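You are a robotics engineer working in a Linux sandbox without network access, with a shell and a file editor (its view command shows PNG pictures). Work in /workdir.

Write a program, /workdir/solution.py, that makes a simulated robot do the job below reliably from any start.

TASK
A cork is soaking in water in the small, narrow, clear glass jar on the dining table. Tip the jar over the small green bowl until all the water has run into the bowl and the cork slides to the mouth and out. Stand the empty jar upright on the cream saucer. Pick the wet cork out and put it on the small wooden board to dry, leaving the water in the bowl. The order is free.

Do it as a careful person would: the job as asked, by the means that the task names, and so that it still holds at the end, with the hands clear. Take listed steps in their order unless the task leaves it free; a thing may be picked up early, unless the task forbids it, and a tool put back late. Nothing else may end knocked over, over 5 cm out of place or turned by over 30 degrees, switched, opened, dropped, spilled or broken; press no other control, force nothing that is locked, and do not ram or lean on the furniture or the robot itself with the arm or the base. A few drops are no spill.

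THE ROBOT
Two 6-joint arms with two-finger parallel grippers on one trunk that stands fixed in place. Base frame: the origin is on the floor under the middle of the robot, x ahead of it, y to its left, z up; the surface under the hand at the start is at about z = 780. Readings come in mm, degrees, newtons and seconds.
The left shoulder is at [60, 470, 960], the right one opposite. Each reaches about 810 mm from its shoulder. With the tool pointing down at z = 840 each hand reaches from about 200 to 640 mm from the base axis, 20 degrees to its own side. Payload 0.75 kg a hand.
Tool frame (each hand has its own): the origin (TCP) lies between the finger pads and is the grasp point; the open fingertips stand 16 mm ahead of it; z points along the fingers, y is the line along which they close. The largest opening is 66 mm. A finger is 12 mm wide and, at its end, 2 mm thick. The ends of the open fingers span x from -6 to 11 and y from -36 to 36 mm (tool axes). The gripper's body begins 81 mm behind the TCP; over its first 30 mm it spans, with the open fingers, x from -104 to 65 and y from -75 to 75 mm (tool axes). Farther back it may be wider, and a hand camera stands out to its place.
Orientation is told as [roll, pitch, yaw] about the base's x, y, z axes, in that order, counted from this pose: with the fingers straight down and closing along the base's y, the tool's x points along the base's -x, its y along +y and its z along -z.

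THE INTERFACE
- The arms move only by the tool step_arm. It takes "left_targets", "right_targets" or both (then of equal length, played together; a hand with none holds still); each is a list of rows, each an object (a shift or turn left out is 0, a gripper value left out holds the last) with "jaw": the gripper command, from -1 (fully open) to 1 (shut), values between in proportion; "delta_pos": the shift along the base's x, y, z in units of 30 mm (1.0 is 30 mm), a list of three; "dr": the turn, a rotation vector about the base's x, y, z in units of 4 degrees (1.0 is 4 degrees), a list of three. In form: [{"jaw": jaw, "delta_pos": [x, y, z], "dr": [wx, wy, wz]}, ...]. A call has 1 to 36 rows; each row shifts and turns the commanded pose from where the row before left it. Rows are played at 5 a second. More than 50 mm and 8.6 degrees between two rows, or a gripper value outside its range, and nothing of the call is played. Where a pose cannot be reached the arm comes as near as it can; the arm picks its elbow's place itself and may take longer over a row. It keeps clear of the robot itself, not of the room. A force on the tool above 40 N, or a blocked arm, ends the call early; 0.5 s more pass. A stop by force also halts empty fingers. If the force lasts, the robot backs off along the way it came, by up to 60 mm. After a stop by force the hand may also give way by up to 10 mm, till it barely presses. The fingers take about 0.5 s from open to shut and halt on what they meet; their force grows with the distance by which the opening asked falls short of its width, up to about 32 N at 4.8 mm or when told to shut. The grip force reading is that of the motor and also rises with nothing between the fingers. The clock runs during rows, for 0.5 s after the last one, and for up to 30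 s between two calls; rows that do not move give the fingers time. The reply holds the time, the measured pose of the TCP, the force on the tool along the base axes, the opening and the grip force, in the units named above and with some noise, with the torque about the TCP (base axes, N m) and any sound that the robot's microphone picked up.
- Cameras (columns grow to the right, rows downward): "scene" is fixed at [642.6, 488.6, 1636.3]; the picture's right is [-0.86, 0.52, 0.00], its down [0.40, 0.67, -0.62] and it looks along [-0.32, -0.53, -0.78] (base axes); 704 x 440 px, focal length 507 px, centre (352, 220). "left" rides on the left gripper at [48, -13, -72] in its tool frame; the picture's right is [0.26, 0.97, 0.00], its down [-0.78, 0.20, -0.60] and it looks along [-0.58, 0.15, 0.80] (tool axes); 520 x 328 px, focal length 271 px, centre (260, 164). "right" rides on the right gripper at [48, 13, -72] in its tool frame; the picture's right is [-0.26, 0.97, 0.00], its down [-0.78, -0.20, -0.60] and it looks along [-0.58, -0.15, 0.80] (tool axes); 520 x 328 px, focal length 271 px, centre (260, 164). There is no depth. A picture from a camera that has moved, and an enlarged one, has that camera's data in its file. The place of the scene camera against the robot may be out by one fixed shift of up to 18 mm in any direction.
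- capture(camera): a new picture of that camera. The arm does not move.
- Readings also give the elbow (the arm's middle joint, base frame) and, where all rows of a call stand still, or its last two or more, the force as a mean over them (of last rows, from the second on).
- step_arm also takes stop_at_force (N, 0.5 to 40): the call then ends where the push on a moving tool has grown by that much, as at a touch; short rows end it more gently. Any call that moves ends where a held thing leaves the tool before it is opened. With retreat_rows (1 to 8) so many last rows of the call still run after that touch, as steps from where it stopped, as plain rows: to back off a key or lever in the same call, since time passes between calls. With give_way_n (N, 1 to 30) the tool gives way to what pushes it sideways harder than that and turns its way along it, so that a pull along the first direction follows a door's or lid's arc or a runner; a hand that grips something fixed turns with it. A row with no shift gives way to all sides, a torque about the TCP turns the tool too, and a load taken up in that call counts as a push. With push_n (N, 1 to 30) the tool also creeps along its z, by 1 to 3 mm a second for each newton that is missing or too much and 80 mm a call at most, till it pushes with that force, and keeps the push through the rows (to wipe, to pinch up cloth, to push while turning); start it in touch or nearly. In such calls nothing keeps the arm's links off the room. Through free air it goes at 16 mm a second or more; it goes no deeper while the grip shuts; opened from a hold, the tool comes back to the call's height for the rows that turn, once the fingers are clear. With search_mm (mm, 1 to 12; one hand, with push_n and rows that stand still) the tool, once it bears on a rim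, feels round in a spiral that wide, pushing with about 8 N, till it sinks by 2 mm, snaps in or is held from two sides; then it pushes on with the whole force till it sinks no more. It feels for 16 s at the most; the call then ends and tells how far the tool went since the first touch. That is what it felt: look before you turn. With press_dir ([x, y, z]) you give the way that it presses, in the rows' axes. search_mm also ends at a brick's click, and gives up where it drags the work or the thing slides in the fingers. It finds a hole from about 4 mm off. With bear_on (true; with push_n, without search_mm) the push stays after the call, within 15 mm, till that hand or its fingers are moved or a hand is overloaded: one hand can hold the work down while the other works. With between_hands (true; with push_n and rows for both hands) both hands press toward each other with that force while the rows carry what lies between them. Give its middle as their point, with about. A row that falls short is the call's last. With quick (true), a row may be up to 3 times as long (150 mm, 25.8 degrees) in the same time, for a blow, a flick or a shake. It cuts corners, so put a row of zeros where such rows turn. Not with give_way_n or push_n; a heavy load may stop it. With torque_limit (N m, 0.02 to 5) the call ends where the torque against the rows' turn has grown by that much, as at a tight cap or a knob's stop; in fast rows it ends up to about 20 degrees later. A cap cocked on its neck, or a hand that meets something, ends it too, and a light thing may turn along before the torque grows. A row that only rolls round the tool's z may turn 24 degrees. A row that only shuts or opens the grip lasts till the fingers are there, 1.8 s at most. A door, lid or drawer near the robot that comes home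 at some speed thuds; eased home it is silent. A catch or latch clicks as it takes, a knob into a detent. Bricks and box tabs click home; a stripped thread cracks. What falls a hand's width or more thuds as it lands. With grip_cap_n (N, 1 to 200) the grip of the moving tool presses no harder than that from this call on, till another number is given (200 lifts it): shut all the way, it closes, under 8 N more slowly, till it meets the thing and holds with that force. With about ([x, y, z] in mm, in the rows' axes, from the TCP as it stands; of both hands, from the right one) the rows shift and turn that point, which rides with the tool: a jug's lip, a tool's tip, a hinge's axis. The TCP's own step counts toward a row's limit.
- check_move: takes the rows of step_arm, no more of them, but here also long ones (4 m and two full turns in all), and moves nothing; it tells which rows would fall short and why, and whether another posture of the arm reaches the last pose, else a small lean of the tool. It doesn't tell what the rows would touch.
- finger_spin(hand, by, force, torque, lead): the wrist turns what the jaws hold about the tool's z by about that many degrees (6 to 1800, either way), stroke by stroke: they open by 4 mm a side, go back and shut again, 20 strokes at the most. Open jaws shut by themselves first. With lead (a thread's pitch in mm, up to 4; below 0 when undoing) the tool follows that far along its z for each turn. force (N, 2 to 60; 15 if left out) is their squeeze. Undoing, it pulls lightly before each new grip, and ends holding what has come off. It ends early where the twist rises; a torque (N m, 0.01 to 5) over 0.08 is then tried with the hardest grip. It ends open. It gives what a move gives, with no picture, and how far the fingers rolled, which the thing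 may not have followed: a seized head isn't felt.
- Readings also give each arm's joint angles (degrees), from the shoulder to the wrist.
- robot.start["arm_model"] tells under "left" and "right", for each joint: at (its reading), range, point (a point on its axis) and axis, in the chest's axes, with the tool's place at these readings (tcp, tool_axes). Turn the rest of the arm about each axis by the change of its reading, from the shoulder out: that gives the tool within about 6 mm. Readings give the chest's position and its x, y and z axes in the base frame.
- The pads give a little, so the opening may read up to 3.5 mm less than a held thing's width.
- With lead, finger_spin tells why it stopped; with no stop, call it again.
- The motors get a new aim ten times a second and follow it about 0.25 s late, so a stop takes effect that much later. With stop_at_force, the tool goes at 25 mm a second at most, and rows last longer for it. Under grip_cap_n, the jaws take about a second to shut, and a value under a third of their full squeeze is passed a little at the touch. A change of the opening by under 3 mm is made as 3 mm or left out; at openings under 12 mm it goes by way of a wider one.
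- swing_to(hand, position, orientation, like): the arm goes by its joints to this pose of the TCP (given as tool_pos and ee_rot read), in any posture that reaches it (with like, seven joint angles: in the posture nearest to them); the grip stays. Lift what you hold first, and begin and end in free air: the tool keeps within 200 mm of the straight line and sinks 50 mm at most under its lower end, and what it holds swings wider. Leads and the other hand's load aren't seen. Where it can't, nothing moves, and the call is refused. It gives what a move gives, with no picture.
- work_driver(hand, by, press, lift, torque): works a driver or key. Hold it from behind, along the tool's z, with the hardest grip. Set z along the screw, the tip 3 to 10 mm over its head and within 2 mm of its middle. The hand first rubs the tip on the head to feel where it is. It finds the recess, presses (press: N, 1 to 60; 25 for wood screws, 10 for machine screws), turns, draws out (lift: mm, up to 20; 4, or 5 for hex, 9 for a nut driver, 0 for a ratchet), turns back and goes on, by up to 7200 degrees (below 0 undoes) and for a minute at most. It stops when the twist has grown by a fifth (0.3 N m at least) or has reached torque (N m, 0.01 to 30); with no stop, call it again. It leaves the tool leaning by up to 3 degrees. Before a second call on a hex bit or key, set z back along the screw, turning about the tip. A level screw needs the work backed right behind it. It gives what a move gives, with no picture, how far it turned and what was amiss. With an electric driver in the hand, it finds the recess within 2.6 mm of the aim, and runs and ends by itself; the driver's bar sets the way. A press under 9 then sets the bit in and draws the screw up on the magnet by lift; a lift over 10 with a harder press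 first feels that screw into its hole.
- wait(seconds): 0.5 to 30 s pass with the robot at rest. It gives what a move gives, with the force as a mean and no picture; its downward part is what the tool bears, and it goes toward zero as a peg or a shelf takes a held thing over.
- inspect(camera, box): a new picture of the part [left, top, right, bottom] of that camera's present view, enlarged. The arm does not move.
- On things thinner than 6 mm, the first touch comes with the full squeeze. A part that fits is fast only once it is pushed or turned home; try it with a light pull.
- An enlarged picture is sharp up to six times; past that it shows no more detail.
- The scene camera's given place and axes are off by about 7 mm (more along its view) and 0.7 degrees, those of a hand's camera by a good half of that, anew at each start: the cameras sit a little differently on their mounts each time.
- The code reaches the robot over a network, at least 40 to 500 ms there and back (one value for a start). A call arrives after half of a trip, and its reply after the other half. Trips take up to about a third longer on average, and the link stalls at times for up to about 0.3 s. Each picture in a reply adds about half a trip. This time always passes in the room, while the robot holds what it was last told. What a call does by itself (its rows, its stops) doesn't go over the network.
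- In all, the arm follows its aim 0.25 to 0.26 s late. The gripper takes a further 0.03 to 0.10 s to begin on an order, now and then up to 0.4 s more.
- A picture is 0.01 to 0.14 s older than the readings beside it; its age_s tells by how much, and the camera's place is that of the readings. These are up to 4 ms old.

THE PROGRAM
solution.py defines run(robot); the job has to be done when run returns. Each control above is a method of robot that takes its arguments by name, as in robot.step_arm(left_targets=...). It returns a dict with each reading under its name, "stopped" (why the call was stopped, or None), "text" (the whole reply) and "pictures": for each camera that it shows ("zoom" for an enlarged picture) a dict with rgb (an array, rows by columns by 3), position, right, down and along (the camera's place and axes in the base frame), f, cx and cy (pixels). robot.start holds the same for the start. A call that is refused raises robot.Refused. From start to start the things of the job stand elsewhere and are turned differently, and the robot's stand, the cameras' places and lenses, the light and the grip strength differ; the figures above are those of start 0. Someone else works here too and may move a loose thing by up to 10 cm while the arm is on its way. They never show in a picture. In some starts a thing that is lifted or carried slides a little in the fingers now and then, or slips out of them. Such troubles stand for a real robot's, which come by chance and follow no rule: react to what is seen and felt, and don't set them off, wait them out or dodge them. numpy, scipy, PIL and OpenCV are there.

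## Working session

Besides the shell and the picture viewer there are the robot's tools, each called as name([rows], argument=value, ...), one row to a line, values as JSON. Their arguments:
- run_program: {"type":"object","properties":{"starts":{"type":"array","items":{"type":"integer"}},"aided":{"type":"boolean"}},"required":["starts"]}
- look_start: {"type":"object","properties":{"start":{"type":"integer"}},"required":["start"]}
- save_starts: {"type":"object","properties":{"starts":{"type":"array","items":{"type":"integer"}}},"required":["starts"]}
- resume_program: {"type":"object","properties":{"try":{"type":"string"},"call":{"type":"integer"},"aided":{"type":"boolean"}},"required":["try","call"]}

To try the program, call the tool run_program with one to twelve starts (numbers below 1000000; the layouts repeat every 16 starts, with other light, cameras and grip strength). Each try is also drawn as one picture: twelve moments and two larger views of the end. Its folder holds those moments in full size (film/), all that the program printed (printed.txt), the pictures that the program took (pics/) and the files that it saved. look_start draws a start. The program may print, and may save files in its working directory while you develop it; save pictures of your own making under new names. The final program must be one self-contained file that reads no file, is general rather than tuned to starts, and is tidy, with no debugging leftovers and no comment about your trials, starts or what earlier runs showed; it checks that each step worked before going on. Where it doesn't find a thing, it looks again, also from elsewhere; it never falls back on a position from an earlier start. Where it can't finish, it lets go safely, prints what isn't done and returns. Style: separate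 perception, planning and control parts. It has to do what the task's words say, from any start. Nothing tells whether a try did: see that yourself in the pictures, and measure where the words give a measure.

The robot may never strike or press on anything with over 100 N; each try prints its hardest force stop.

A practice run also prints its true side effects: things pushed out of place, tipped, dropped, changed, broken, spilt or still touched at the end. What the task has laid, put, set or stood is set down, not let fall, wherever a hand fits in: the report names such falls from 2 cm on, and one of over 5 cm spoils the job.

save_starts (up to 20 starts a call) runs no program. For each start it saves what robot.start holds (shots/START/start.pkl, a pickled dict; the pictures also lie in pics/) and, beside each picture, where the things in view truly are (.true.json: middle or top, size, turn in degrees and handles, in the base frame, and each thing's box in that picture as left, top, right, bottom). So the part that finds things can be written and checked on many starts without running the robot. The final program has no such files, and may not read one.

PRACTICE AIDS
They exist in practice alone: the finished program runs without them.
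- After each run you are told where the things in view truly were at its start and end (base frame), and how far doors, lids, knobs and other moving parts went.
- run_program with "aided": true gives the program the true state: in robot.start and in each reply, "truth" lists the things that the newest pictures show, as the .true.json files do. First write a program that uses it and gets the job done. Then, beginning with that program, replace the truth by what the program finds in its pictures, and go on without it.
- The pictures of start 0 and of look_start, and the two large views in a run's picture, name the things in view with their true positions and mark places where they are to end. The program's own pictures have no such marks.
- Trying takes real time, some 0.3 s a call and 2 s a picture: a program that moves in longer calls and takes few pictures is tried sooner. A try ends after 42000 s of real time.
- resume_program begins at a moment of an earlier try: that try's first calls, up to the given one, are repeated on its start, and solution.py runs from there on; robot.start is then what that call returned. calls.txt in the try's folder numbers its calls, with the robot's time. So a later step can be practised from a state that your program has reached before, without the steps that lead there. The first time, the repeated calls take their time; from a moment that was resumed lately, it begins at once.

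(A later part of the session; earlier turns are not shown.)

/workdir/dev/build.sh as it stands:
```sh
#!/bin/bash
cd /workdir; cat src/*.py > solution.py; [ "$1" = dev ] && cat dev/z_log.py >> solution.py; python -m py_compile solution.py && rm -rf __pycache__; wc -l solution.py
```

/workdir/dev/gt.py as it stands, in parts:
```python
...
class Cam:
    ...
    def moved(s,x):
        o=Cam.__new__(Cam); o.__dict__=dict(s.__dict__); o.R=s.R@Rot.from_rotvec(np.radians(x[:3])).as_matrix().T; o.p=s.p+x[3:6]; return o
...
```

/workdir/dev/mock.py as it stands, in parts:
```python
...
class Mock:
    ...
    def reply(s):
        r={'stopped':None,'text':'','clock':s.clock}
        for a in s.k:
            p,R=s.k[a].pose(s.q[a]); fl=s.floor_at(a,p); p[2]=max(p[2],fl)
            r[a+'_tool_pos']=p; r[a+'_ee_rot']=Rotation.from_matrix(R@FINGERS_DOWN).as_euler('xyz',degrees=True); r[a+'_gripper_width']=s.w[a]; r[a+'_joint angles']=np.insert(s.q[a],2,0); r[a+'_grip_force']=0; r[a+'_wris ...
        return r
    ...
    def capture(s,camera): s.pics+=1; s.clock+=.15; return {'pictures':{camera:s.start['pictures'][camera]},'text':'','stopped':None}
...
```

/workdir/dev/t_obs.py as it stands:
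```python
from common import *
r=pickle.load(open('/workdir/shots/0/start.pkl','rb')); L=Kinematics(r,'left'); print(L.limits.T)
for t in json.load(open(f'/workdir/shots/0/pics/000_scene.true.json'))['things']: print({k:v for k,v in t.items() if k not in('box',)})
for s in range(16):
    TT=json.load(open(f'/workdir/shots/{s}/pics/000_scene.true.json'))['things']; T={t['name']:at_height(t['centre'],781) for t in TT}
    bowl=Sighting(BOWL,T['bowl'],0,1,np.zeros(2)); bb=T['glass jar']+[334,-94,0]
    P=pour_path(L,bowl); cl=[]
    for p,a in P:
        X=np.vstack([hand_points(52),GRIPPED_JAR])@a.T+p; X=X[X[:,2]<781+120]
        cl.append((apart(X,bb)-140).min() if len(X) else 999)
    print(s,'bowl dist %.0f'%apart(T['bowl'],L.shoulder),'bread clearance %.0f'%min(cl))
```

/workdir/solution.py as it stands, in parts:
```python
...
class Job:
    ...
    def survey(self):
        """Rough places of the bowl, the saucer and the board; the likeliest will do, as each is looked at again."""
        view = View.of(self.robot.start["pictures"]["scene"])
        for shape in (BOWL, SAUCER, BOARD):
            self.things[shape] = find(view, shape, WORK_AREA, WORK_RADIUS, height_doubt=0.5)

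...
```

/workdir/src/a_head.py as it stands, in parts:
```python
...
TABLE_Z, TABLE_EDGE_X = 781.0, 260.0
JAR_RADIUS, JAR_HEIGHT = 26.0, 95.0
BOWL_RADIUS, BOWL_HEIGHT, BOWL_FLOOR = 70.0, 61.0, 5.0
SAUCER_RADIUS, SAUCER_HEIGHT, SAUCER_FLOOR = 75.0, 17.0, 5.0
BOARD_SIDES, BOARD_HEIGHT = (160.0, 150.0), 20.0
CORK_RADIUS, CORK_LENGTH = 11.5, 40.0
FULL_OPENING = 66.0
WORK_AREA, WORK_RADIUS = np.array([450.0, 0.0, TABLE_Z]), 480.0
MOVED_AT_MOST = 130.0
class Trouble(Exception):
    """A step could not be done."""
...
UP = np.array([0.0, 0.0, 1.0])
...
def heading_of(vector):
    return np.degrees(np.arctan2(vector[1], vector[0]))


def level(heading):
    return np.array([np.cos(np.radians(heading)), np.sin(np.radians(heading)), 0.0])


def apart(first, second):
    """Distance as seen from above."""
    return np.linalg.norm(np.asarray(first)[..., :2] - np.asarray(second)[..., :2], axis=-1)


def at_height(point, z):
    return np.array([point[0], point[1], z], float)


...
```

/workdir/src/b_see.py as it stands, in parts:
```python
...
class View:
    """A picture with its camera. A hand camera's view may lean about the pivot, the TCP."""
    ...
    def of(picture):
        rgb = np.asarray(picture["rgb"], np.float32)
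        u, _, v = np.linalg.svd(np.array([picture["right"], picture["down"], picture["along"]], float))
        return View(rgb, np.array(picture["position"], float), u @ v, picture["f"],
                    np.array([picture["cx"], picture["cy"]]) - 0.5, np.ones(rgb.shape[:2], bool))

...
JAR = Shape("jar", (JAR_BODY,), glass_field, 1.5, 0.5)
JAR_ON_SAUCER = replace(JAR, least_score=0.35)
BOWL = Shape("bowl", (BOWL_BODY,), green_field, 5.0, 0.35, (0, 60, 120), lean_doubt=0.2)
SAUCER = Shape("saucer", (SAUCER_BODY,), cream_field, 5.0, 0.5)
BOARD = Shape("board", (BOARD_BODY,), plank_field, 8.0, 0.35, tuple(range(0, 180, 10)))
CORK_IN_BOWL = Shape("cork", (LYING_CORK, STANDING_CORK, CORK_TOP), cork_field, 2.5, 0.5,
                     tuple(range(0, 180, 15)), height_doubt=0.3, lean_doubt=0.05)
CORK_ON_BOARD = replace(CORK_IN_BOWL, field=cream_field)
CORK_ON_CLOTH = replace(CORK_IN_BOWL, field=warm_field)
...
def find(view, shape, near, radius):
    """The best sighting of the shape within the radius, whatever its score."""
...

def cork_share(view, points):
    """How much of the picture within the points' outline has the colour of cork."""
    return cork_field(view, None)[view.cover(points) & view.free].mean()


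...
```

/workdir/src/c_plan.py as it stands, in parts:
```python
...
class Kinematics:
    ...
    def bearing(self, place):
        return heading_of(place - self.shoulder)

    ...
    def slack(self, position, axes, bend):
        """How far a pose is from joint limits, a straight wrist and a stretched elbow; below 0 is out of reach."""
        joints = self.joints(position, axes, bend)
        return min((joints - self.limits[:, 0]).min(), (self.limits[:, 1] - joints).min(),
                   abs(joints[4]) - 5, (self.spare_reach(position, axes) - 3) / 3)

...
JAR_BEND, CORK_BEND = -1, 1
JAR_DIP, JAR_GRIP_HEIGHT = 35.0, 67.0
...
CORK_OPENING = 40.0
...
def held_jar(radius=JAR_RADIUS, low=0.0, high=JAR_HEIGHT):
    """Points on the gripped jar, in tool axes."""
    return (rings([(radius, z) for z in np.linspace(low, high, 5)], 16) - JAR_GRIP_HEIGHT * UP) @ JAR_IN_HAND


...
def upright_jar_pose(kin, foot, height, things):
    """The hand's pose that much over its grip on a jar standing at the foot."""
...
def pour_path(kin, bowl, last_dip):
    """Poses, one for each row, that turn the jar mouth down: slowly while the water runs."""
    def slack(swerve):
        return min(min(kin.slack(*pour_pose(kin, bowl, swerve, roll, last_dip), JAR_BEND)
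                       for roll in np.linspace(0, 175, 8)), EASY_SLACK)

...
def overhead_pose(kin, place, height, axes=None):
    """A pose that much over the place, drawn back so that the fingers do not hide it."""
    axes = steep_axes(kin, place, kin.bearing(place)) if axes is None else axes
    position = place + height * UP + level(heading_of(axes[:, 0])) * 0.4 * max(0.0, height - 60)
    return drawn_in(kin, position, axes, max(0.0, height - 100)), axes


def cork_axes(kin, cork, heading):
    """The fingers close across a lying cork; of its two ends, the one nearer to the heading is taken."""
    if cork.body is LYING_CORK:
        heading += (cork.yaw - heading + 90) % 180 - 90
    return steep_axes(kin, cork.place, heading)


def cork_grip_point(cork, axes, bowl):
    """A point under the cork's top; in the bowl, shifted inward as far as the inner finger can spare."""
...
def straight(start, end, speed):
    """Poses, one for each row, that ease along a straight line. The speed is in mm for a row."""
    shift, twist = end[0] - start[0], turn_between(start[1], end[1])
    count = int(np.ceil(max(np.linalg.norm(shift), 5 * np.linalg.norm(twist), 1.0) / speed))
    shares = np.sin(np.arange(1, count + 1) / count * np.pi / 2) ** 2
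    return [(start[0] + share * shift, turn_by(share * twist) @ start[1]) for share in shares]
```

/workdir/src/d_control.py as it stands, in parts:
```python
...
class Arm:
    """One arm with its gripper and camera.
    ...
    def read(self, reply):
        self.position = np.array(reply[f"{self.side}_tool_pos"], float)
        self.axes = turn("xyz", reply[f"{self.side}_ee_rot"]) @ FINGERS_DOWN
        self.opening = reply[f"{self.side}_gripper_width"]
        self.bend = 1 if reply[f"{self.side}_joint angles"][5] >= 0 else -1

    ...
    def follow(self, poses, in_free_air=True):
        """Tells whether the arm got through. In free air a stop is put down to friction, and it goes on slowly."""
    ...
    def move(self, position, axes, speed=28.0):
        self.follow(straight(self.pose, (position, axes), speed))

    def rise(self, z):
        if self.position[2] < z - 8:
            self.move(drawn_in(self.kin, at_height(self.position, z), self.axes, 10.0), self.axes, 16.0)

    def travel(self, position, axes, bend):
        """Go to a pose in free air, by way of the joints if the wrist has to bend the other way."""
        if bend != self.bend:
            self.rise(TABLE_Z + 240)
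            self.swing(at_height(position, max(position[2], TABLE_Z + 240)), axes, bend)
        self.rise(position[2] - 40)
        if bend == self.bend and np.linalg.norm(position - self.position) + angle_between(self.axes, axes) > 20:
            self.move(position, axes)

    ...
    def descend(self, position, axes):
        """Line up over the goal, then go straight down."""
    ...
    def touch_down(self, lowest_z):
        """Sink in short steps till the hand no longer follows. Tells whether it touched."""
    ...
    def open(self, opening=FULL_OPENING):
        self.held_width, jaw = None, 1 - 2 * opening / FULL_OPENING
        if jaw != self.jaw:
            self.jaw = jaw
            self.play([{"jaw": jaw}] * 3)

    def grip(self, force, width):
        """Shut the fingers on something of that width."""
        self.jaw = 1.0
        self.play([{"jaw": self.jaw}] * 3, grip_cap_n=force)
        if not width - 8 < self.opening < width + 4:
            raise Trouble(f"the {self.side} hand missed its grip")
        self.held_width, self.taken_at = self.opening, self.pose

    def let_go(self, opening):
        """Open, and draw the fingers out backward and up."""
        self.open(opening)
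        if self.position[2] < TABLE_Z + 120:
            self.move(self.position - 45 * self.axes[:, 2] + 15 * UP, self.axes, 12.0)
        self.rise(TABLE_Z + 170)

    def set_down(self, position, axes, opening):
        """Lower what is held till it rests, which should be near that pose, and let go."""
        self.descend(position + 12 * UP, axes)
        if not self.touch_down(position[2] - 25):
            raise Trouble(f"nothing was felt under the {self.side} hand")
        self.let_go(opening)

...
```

```bash
cd /workdir && cat > src/e_job.py <<'E'


# ======================================================================== the job

LOOKOUT_HEIGHT = 200.0


class Hand:
    """What both hands' steps share. Each step looks before it acts, checks the outcome and can be begun again."""
    bend = opening = rest_height = None

    def __init__(self, robot, side, things):
        self.robot, self.arm, self.things = robot, Arm(robot, side), things

    def pose_over(self, place, height):
        raise NotImplementedError

    def lookouts(self, shape, near, height):
        """Places and heights to look from: over the place, where the scene camera points to, then all around."""
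        yield near, height
        if height < LOOKOUT_HEIGHT - 30:
            yield near, LOOKOUT_HEIGHT
        if shape in self.things:
            seen = survey(self.robot.capture(camera="scene"), shape)
            if seen.sure:
                yield seen.place, LOOKOUT_HEIGHT
        for radius in (90, 220):
            for heading in range(0, 360, 60):
                place = near + radius * level(heading)
                if place[0] > TABLE_EDGE_X:
                    yield place, LOOKOUT_HEIGHT

    def seek(self, shape, near, first_height):
        for place, height in self.lookouts(shape, near, first_height):
            pose = self.pose_over(place, height)
            if self.arm.kin.slack(*pose, self.bend) > 0:
                self.arm.travel(*pose, self.bend)
                seen = find(self.arm.view(), shape, place, MOVED_AT_MOST)
                if seen.sure:
                    return seen
        raise Trouble(f"the {shape.name} was not found")

    def approach(self, shape, near, heights):
        """Come down over a thing, looking at each height, and start over if it has moved."""
        for _ in range(4):
            seen = self.seek(shape, at_height(near, TABLE_Z), heights[0])
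            for height in heights[1:]:
                self.arm.move(*self.pose_over(seen.place, height))
                closer = find(self.arm.view(), shape, seen.place, MOVED_AT_MOST)
                if not closer.sure or apart(closer.place, seen.place) > 30:
                    near = closer.place if closer.sure else seen.place
                    break
                seen = closer
            else:
                return seen
        raise Trouble(f"the {shape.name} could not be kept in sight")

    def visit(self, shape, heights):
        """Approach the bowl, the saucer or the board, and note where it is."""
        self.things[shape] = self.approach(shape, self.things[shape].place, heights)
        return self.things[shape]

    def clear(self):
        """Put back whatever the hand still holds, and take the hand out of the way."""
        arm = self.arm
        if arm.holding:
            position, axes = arm.taken_at
            arm.travel(position + 120 * UP, axes, self.bend)
            arm.set_down(position, axes, self.opening)
        arm.let_go(self.opening)
        rest = at_height(arm.kin.shoulder + 440 * level(-12 * arm.kin.mirror), TABLE_Z)
        arm.travel(*self.pose_over(rest, self.rest_height), self.bend)


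class JarHand(Hand):
    bend, opening, rest_height = JAR_BEND, FULL_OPENING, 200.0

    def __init__(self, robot, side, things):
        super().__init__(robot, side, things)
        self.jar_place = (things[BOWL].place + things[SAUCER].place) / 2
        self.tipped = False

    def pose_over(self, place, height):
        return upright_jar_pose(self.arm.kin, place, height, self.things.values())

    def hold_jar(self):
        arm = self.arm
        if not arm.holding:
            arm.let_go(self.opening)
            self.jar_place = self.approach(JAR, self.jar_place, (180, 105, 60)).place
            arm.descend(*self.pose_over(self.jar_place, 0))
            arm.grip(30, 2 * JAR_RADIUS)
        arm.rise(TABLE_Z + JAR_GRIP_HEIGHT + 110)

    def cork_in_jar(self):
        view = self.arm.view()
        return cork_share(view, held_jar(JAR_RADIUS - 5, 5, 40) @ self.arm.axes.T + view.pivot)

    def pour(self):
        arm = self.arm
        self.hold_jar()
        for last_dip in (6.0, -5.0, -12.0):
            bowl = self.visit(BOWL, (115, 100))
            cork_before = self.cork_in_jar()
            path = pour_path(arm.kin, bowl, last_dip)
            arm.follow(straight(arm.pose, path[0], 20.0) + path[1:8])
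            again = find(arm.view(), BOWL, bowl.place, MOVED_AT_MOST)
            arm.follow(path[8:22])
            self.tipped = True
            arm.follow(path[22:] + path[-1:] * 9)
            arm.follow([(position + 10 * UP, axes) for position, axes in path[:10:-2] + path[10::-1]])
            if self.cork_in_jar() < max(0.05, cork_before / 2):
                return
        raise Trouble("the cork does not leave the jar")

    def stand_jar(self):
        self.hold_jar()
        self.jar_place = self.visit(SAUCER, (115, 75)).place + SAUCER_FLOOR * UP
        self.arm.set_down(*self.pose_over(self.jar_place, 0), self.opening)
        if not find(self.arm.view(), JAR_ON_SAUCER, self.jar_place, 20).sure:
            raise Trouble("the jar is not seen standing on the saucer")


class CorkHand(Hand):
    bend, opening, rest_height = CORK_BEND, CORK_OPENING, 260.0

    def __init__(self, robot, side, things):
        super().__init__(robot, side, things)
        self.cork = None

    def pose_over(self, place, height):
        """A held cork keeps the orientation in which it lay."""
        return overhead_pose(self.arm.kin, place, height, self.arm.taken_at[1] if self.arm.holding else None)

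    def cork_in_bowl(self):
        floor = self.visit(BOWL, (190, 125)).place + BOWL_FLOOR * UP
        return find(self.arm.view(), CORK_IN_BOWL, floor, 45)

    def cork_on_board(self):
        top = self.visit(BOARD, (160,)).place + BOARD_HEIGHT * UP
        return find(self.arm.view(), CORK_ON_BOARD, top, 70)

    def locate_cork(self):
        """In the bowl, else on the board, else on the cloth around where it was lost."""
        near = at_height(self.arm.position if self.cork else self.things[BOWL].place, TABLE_Z)
        for look in (self.cork_in_bowl, self.cork_on_board):
            cork = look()
            if cork.sure:
                return cork
        return self.seek(CORK_ON_CLOTH, near, LOOKOUT_HEIGHT)

    def take(self, cork):
        arm = self.arm
        axes = cork_axes(arm.kin, cork, arm.kin.bearing(cork.place))
        for height in (80, 33):
            arm.move(*overhead_pose(arm.kin, cork.place, cork.body[:, 2].max() + height, axes))
            cork, before = find(arm.view(), cork.shape, cork.place, 40), cork
            if not cork.sure or apart(cork.place, before.place) > 25:
                raise Trouble("the cork could not be kept in sight")
            axes = cork_axes(arm.kin, cork, heading_of(-axes[:, 0]))
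            arm.open(self.opening)
        self.cork = cork
        point = cork_grip_point(cork, axes, self.things[BOWL])
        arm.descend(point + 14 * UP, axes)
        if arm.touch_down(point[2]):
            arm.follow([(at_height(point, arm.position[2]), axes)], in_free_air=False)
        arm.grip(15, 2 * CORK_RADIUS)

    def dry_cork(self):
        arm = self.arm
        if not arm.holding:
            arm.let_go(self.opening)
            arm.open()
            self.take(self.locate_cork())
        arm.rise(TABLE_Z + 125)
        top = self.visit(BOARD, (150, 130)).place + BOARD_HEIGHT * UP
        position, axes = arm.taken_at
        arm.set_down(top + (position[2] - self.cork.place[2]) * UP, axes, self.opening)
        arm.open()
        if not self.cork_on_board().sure:
            raise Trouble("the cork is not seen on the board")


def attempt(step, tries):
    """Tells whether the step worked in that many tries."""
    for _ in range(tries):
        try:
            step()
            return True
        except Trouble as trouble:
            print(f"Trouble: {trouble}.")
    return False


def run(robot):
    things = {shape: survey(robot.start, shape) for shape in (BOWL, SAUCER, BOARD)}
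    left, right = JarHand(robot, "left", things), CorkHand(robot, "right", things)
    attempt(right.clear, 2)
    done = {"pour the water and the cork into the bowl": attempt(left.pour, 4),
            "stand the jar on the saucer": attempt(left.stand_jar, 4),
            "clear the left hand": attempt(left.clear, 2),
            "put the cork on the board": left.tipped and attempt(right.dry_cork, 6),
            "clear the right hand": attempt(right.clear, 2)}
    for step, worked in done.items():
        print(f"{'Done' if worked else 'NOT DONE'}: {step}.")
E
python - <<'E'
p='/workdir/src/b_see.py'; s=open(p).read()
s=s.replace('''def cork_share(''','''def survey(reply, shape):
    """The likeliest place of a thing in the scene camera's picture, good to about 30 mm."""
    return find(View.of(reply["pictures"]["scene"]), shape, WORK_AREA, WORK_RADIUS)


def cork_share(''')
open(p,'w').write(s)
p='/workdir/src/d_control.py'; s=open(p).read()
s=s.replace('''        """Open, and draw the fingers out backward and up."""
        self.open(opening)
''','''        """Open if shut, and draw the fingers out backward and up."""
        if self.jaw == 1.0:
            self.open(opening)
''')
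s=s.replace("        if bend == self.bend and np.linalg.norm(position - self.position)","        if np.linalg.norm(position - self.position)")
open(p,'w').write(s)
E
cd dev && python mock.py && python mock.py 8 | cut -c1-170; sed -i 's/pour_path(L,bowl)/pour_path(L,bowl,6.)/; s/GRIPPED_JAR/held_jar()/; s/Sighting(BOWL,T\[.bowl.\],0,1,np.zeros(2))/Sighting(BOWL,BOWL_BODY,T["bowl"])/' t_obs.py; python t_obs.py | tail -16
```

```text
0 clock 108 calls 54 pics 20
1 clock 109 calls 56 pics 20
2 clock 111 calls 56 pics 20
3 clock 113 calls 56 pics 20
4 clock 112 calls 55 pics 20
5 clock 107 calls 54 pics 20
6 clock 109 calls 56 pics 20
7 clock 109 calls 55 pics 20
8 clock 116 calls 56 pics 20
9 clock 114 calls 55 pics 20
10 clock 108 calls 55 pics 20
11 clock 110 calls 56 pics 20
12 clock 114 calls 57 pics 20
13 clock 116 calls 58 pics 20
14 clock 110 calls 55 pics 20
15 clock 110 calls 57 pics 20
#0   find bowl 0.90 b0 [555.7 -88.2 782.1] yaw 296 lean [0. 0.] moved [105.7 -88.2   1.1] 0.00s
#0   find saucer 0.90 b0 [470.8 229.1 780.7] yaw 296 lean [0. 0.] moved [ 20.8 229.1  -0.3] 0.00s
#0   find board 0.90 b0 [ 468.5 -280.2  779.2] yaw 296 lean [0. 0.] moved [  18.5 -280.2   -1.8] 0.00s
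#1 r t=3.3 n=12 [ 412.1 -395.  1041. ] err [-0.5 -0.1 -9.8] dq [ 0.   1.2  0.4 -0.1  0.1  0.1] way -+-+-- F [0. 0. 0.] w 66.0
      mount left [ 4.2 -1.6 -4.9] 0.71
#3   find jar 0.90 b0 [468.5  70.4 780.6] yaw 296 lean [0. 0.] moved [-44.7   0.   -0.4] 0.00s
#4 l t=8.6 n=3 [468.5  70.4 952.6] err [-0.6 -0.4  6.4] dq [ 0.  -0.7 -0.  -0.1 -0.1  0.1] way +-+++- F [0. 0. 0.] w 66.0
#5   find jar 0.90 b0 [470.5  69.8 781.6] yaw 296 lean [0. 0.] moved [ 2.  -0.6  1. ] 0.00s
#6 l t=10.0 n=2 [470.5  69.8 908.6] err [-0.3 -0.5  1.4] dq [ 0.1 -0.1  0.   0.   0.  -0. ] way -++++- F [0. 0. 0.] w 66.0
#7   find jar 0.90 b0 [469.8  71.  780.8] yaw 296 lean [0. 0.] moved [-0.7  1.2 -0.9] 0.00s
#8 l t=12.4 n=7 [469.8  71.  847.8] err [ 0.4  0.5 -0.3] dq [ 0.   0.  -0.  -0.   0.2  0. ] way -+++-- F [0. 0. 0.] w 66.0
#9 jaw 47 0 [470.2  71.5 848. ]
#10 l t=16.0 n=7 [470.2  71.5 958. ] err [ 0.4  0.3 -2.3] dq [ 0.   0.2  0.1  0.2  0.2 -0.2] way -----+ F [0. 0. 0.] w 47
#11 l t=19.3 n=6 [531.4 -65.6 963. ] err [0.5 0.5 2.5] dq [-0.1 -0.2  0.   0.  -0.  -0. ] way ++---+ F [0. 0. 0.] w 47
#12   find bowl 0.90 b0 [554.4 -87.9 781.9] yaw 296 lean [0. 0.] moved [-1.3  0.3  0.9] 0.00s
#13 l t=20.6 n=1 [532.8 -67.7 948.9] err [-0.2  0.2 -0. ] dq [ 0.   0.  -0.1 -0.2 -0.2  0.2] way +++++- F [0. 0. 0.] w 47
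#14   find bowl 0.90 b0 [555.9 -90.6 782.8] yaw 296 lean [0. 0.] moved [ 1.4 -2.7  0.9] 0.00s
#15   cork share 0.500
#16 l t=23.6 n=9 [ 521.7 -100.6  932.8] err [-0.3 -0.2 -1.5] dq [-0.   0.1  0.   0.2  0.  -0.2] way +-+-++ F [0. 0. 0.] w 47
#17   find bowl 0.90 b0 [556.4 -90.7 781.7] yaw 296 lean [0. 0.] moved [ 0.6 -0.1 -1.1] 0.00s
#18 l t=27.4 n=14 [ 531.  -116.9  897.5] err [-0.5 -0.5  1.6] dq [ 0.1 -0.1 -0.  -0.2  0.   0.2] way -++++- F [0. 0. 0.] w 47
#19 l t=33.7 n=27 [559.4 -98.8 924.9] err [ 0.4  0.3 -0.7] dq [-0.   0.   0.  -0.   0.2 -0.2] way -+++-+ F [0. 0. 0.] w 47
#20 l t=40.7 n=26 [544.8 -79.5 941.8] err [-0.3  0.1 -0.1] dq [ 0.  -0.   0.  -0.  -0.1  0.2] way -+++-- F [0. 0. 0.] w 47
#21   cork share 0.000
#22 l t=42.1 n=2 [537.5 -72.3 958. ] err [-0.2  0.1 -2.7] dq [-0.   0.2  0.   0.  -0.1 -0. ] way --+++- F [0. 0. 0.] w 47
#23 l t=46.4 n=12 [470.8 229.1 963. ] err [ 0.5  0.5 -0.1] dq [ 0.  -0.   0.   0.   0.2 -0. ] way --++-- F [0. 0. 0.] w 47
#24   find saucer 0.90 b0 [471.4 230.2 779.5] yaw 296 lean [0. 0.] moved [ 0.6  1.2 -1.5] 0.00s
#25 l t=47.9 n=2 [471.4 230.2 921.5] err [ 0.1 -0.   1.6] dq [ 0.  -0.2 -0.   0.   0.  -0. ] way -+++-- F [0. 0. 0.] w 47
#26   find saucer 0.90 b0 [468.2 230.5 781.4] yaw 296 lean [0. 0.] moved [-3.2  0.3  1.9] 0.00s
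#27 l t=49.1 n=1 [468.2 230.5 920.1] err [ 0.3  0.6 -0.2] dq [-0.1  0.  -0.  -0.  -0.   0. ] way -+++-- F [0. 0. 0.] w 47
#28 l t=51.4 n=7 [468.2 230.5 865.4] err [0.4 0.5 0.2] dq [-0.1 -0.   0.   0.   0.  -0. ] way -+++-- F [0. 0. 0.] w 47
#29 l t=52.5 n=1 [468.2 230.5 861.4] err [0.4 0.5 0.2] dq [-0.1 -0.   0.   0.   0.   0. ] way -+++-- F [0. 0. 0.] w 47
#30 l t=53.6 n=1 [468.2 230.5 857.4] err [0.4 0.5 0.2] dq [-0.1 -0.   0.  -0.   0.   0. ] way -+++-- F [0. 0. 0.] w 47
#31 l t=54.7 n=1 [468.2 230.5 853.4] err [0.4 0.5 0.2] dq [-0.1 -0.   0.   0.   0.  -0. ] way -+++-- F [0. 0. 0.] w 47
#32 l t=55.8 n=1 [468.2 230.5 849.4] err [0.4 0.5 3.6] dq [-0.1 -0.6 -0.  -0.9  0.4  1. ] way -+++-- F [0. 0. 0.] w 47
#33 jaw 66.0 0 [468.5 231.1 849.6]
#34 l t=59.0 n=5 [445.  259.4 890.4] err [-0.4 -0.9 -0.7] dq [ 0.1  0.2  0.   0.2 -0.2 -0.2] way --+-++ F [0. 0. 0.] w 66.0
#35 l t=60.7 n=4 [444.6 258.5 951. ] err [-0.4  0.1 -0.5] dq [ 0.  -0.   0.1 -0.  -0.   0. ] way ----++ F [0. 0. 0.] w 66.0
#36   find jar 0.90 b0 [469.5 230.3 786.2] yaw 296 lean [0. 0.] moved [ 1.3 -0.3 -0.1] 0.00s
#37 l t=62.6 n=4 [ 444.2  258.6 1008. ] err [0.6 0.4 0. ] dq [ 0.   0.   0.  -0.   0.2  0. ] way -----+ F [0. 0. 0.] w 66.0
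#38 l t=64.5 n=5 [ 490.4  378.7 1048. ] err [-0.  0.  0.] dq [ 0. -0. -0. -0. -0.  0.] way -----+ F [0. 0. 0.] w 66.0
#39 r t=67.6 n=11 [ 514.6 -122.2  971. ] err [ 0.1 -0.1  0. ] dq [-0.1  0.  -0.   0.2  0.  -0. ] way ++---- F [0. 0. 0.] w 66.0
      mount right [-3.8  1.1  9.3] 0.64
#40   find bowl 0.90 b0 [554.4 -89.  782. ] yaw 296 lean [0. 0.] moved [-1.5  1.6  1. ] 0.00s
#41 r t=69.2 n=3 [ 533.8 -104.9  907. ] err [-0.  0.  0.] dq [ 0. -0. -0. -0.  0. -0.] way ++---- F [0. 0. 0.] w 66.0
#42   find bowl 0.90 b0 [556.  -90.3 781.1] yaw 296 lean [0. 0.] moved [ 1.7 -1.3 -0.8] 0.00s
#43   find cork 0.90 b0 [563.3 -84.2 784.6] yaw 296 lean [0. 0.] moved [ 7.2  6.  -1.6] 0.00s
#44 r t=73.4 n=15 [570.9 -99.3 886.9] err [-0.1  0.1 -0. ] dq [ 0.1 -0.   0.  -0.2 -0.   0. ] way -+-+-- F [0. 0. 0.] w 66.0
#45   find cork 0.90 b0 [563.8 -86.3 787.1] yaw 296 lean [0. 0.] moved [ 0.5 -2.1  2.6] 0.00s
#46 jaw 40.0 0 [570.9 -99.3 886.9]
#47 r t=76.2 n=2 [563.8 -86.3 842.4] err [0.4 0.1 0.5] dq [-0.1  0.  -0.1  0.2 -0.  -0.2] way +++--+ F [0. 0. 0.] w 40.0
#48   find cork 0.90 b0 [563.5 -84.8 786.9] yaw 296 lean [0. 0.] moved [-0.3  1.5 -0.2] 0.00s
#49 r t=77.4 n=1 [561.6 -86.1 839.9] err [-0.3 -0.3 -2.2] dq [-0.   0.2 -0.  -0.   0.  -0. ] way +-+--+ F [0. 0. 0.] w 40.0
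#50 r t=78.9 n=3 [561.6 -86.1 811.2] err [0.4 0.3 2.2] dq [ 0.  -0.2  0.  -0.  -0.   0. ] way +++--+ F [0. 0. 0.] w 40.0
#51 r t=80.0 n=1 [561.6 -86.1 807.2] err [0.4 0.3 2.2] dq [ 0.  -0.2  0.   0.   0.  -0. ] way +++--+ F [0. 0. 0.] w 40.0
#52 r t=81.1 n=1 [561.6 -86.1 803.2] err [0.4 0.3 2.2] dq [ 0.  -0.2  0.  -0.  -0.   0. ] way +++--+ F [0. 0. 0.] w 40.0
#53 r t=82.2 n=1 [561.6 -86.1 799.2] err [0.4 0.3 3.8] dq [ 0.  -0.4 -0.   0.   0.2 -0. ] way +++--+ F [0. 0. 0.] w 40.0
#54 r t=83.3 n=1 [561.6 -86.1 797.2] err [0.4 0.3 5.8] dq [ 0.  -0.5 -0.1  0.   0.4 -0. ] way +++--+ F [0. 0. 0.] w 40.0
#55 r t=84.4 n=1 [561.6 -86.1 803. ] err [-0.7 -0.6  0. ] dq [ 0.  -0.1  0.  -0.   0.3  0. ] way +++-++ F [0. 0. 0.] w 40.0
#56 jaw 21 0 [560.9 -86.7 803. ]
#57 r t=88.0 n=7 [560.9 -86.7 906. ] err [ 0.3  0.2 -0.3] dq [ 0.   0.   0.1 -0.  -0.2  0. ] way +---++ F [0. 0. 0.] w 21
#58 r t=91.5 n=9 [ 484.8 -312.3  931. ] err [-0.2  0.1  0.2] dq [ 0.1 -0.  -0.1 -0.2  0.2  0.2] way --++-- F [0. 0. 0.] w 21
#59   find board 0.90 b0 [ 469.1 -280.9  779.8] yaw 296 lean [0. 0.] moved [ 0.6 -0.7 -1.2] 0.00s
#60 r t=92.8 n=1 [ 481.8 -305.9  909.8] err [ 0.3 -0.4  1.6] dq [-0.1 -0.2  0.  -0.   0.  -0. ] way ++++-- F [0. 0. 0.] w 21
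#61   find board 0.90 b0 [ 468.1 -280.2  781.1] yaw 296 lean [0. 0.] moved [-1.   0.7  1.2] 0.00s
#62 r t=94.2 n=2 [ 468.1 -280.2  908.4] err [-0.3  0.3 -1.5] dq [-0.   0.2 -0.   0.2 -0.  -0.2] way +-+--+ F [0. 0. 0.] w 21
#63 r t=96.9 n=9 [ 468.1 -280.2  829.2] err [ 0.5 -0.1  1.5] dq [ 0.  -0.2  0.  -0.2 -0.   0.2] way ++++-- F [0. 0. 0.] w 21
#64 r t=98.0 n=1 [ 468.1 -280.2  825.2] err [ 0.5 -0.1  1.5] dq [ 0.  -0.2  0.  -0.2 -0.   0.2] way ++++-- F [0. 0. 0.] w 21
#65 r t=99.1 n=1 [ 468.1 -280.2  821.2] err [ 0.5 -0.1  1.5] dq [ 0.  -0.2  0.  -0.2 -0.   0.2] way ++++-- F [0. 0. 0.] w 21
#66 r t=100.2 n=1 [ 468.1 -280.2  817.2] err [ 0.5 -0.1  2.8] dq [ 0.  -0.4 -0.  -0.4  0.2  0.4] way ++++-- F [0. 0. 0.] w 21
#67 r t=101.3 n=1 [ 468.1 -280.2  813.2] err [ 0.5 -0.   6.8] dq [ 0.  -0.9 -0.1 -0.9  0.8  0.9] way ++++-- F [0. 0. 0.] w 21
#68 jaw 40.0 0 [ 468.6 -280.2  820. ]
#69 r t=104.5 n=5 [ 454.1 -291.2  876.1] err [0.5 0.5 0.3] dq [ 0.1  0.   0.   0.  -0.2  0. ] way --+-++ F [0. 0. 0.] w 40.0
#70 r t=106.4 n=5 [ 454.5 -290.7  951. ] err [-0.4 -0.2 -0.5] dq [ 0.  -0.   0.1  0.  -0.  -0. ] way ----++ F [0. 0. 0.] w 40.0
#71 jaw 66.0 0 [ 454.2 -290.9  950.5]
#72 r t=112.2 n=17 [ 431.8 -297.1  941. ] err [ 0.3 -0.6  1.4] dq [ 0.  -0.2 -0.  -0.2  0.   0. ] way -+-+++ F [0. 0. 0.] w 66.0
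#73   find board 0.90 b0 [ 471.  -279.7  782.3] yaw 296 lean [0. 0.] moved [2.9 0.5 1.3] 0.00s
#74   find cork 0.90 b0 [ 469.9 -280.1  799.2] yaw 296 lean [0. 0.] moved [-1.1 -0.4 -3.2] 0.00s
#75 r t=113.6 n=1 [ 432.2 -297.6  951. ] err [-0.  -0.  -1.4] dq [ 0.   0.2  0.  -0.  -0.   0. ] way ---+++ F [0. 0. 0.] w 66.0
#76 r t=115.3 n=4 [ 432.1 -297.6 1001. ] err [ 0.  0. -0.] dq [-0.  0. -0.  0.  0.  0.] way ---+++ F [0. 0. 0.] w 66.0
#77 r t=117.0 n=4 [ 412.1 -395.  1041. ] err [0.3 0.1 0.4] dq [ 0.   0.  -0.1 -0.   0.   0.2] way --+++- F [0. 0. 0.] w 66.0
Done: pour the water and the cork into the bowl.
Done: stand the jar on the saucer.
Done: clear the left hand.
Done: put the cork on the board.
Done: clear the right hand.
8 clock 117 calls 57 pics 20
0 bowl dist 639 bread clearance 224
1 bowl dist 626 bread clearance 160
2 bowl dist 618 bread clearance 197
3 bowl dist 605 bread clearance 231
4 bowl dist 636 bread clearance 175
5 bowl dist 611 bread clearance 218
6 bowl dist 653 bread clearance 171
7 bowl dist 672 bread clearance 224
8 bowl dist 748 bread clearance 91
9 bowl dist 672 bread clearance 82
10 bowl dist 636 bread clearance 223
11 bowl dist 701 bread clearance 125
12 bowl dist 745 bread clearance 128
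13 bowl dist 683 bread clearance 252
14 bowl dist 702 bread clearance 218
15 bowl dist 714 bread clearance 230
```

```bash
cd /workdir && dev/build.sh dev
```

```text
1044 solution.py
```

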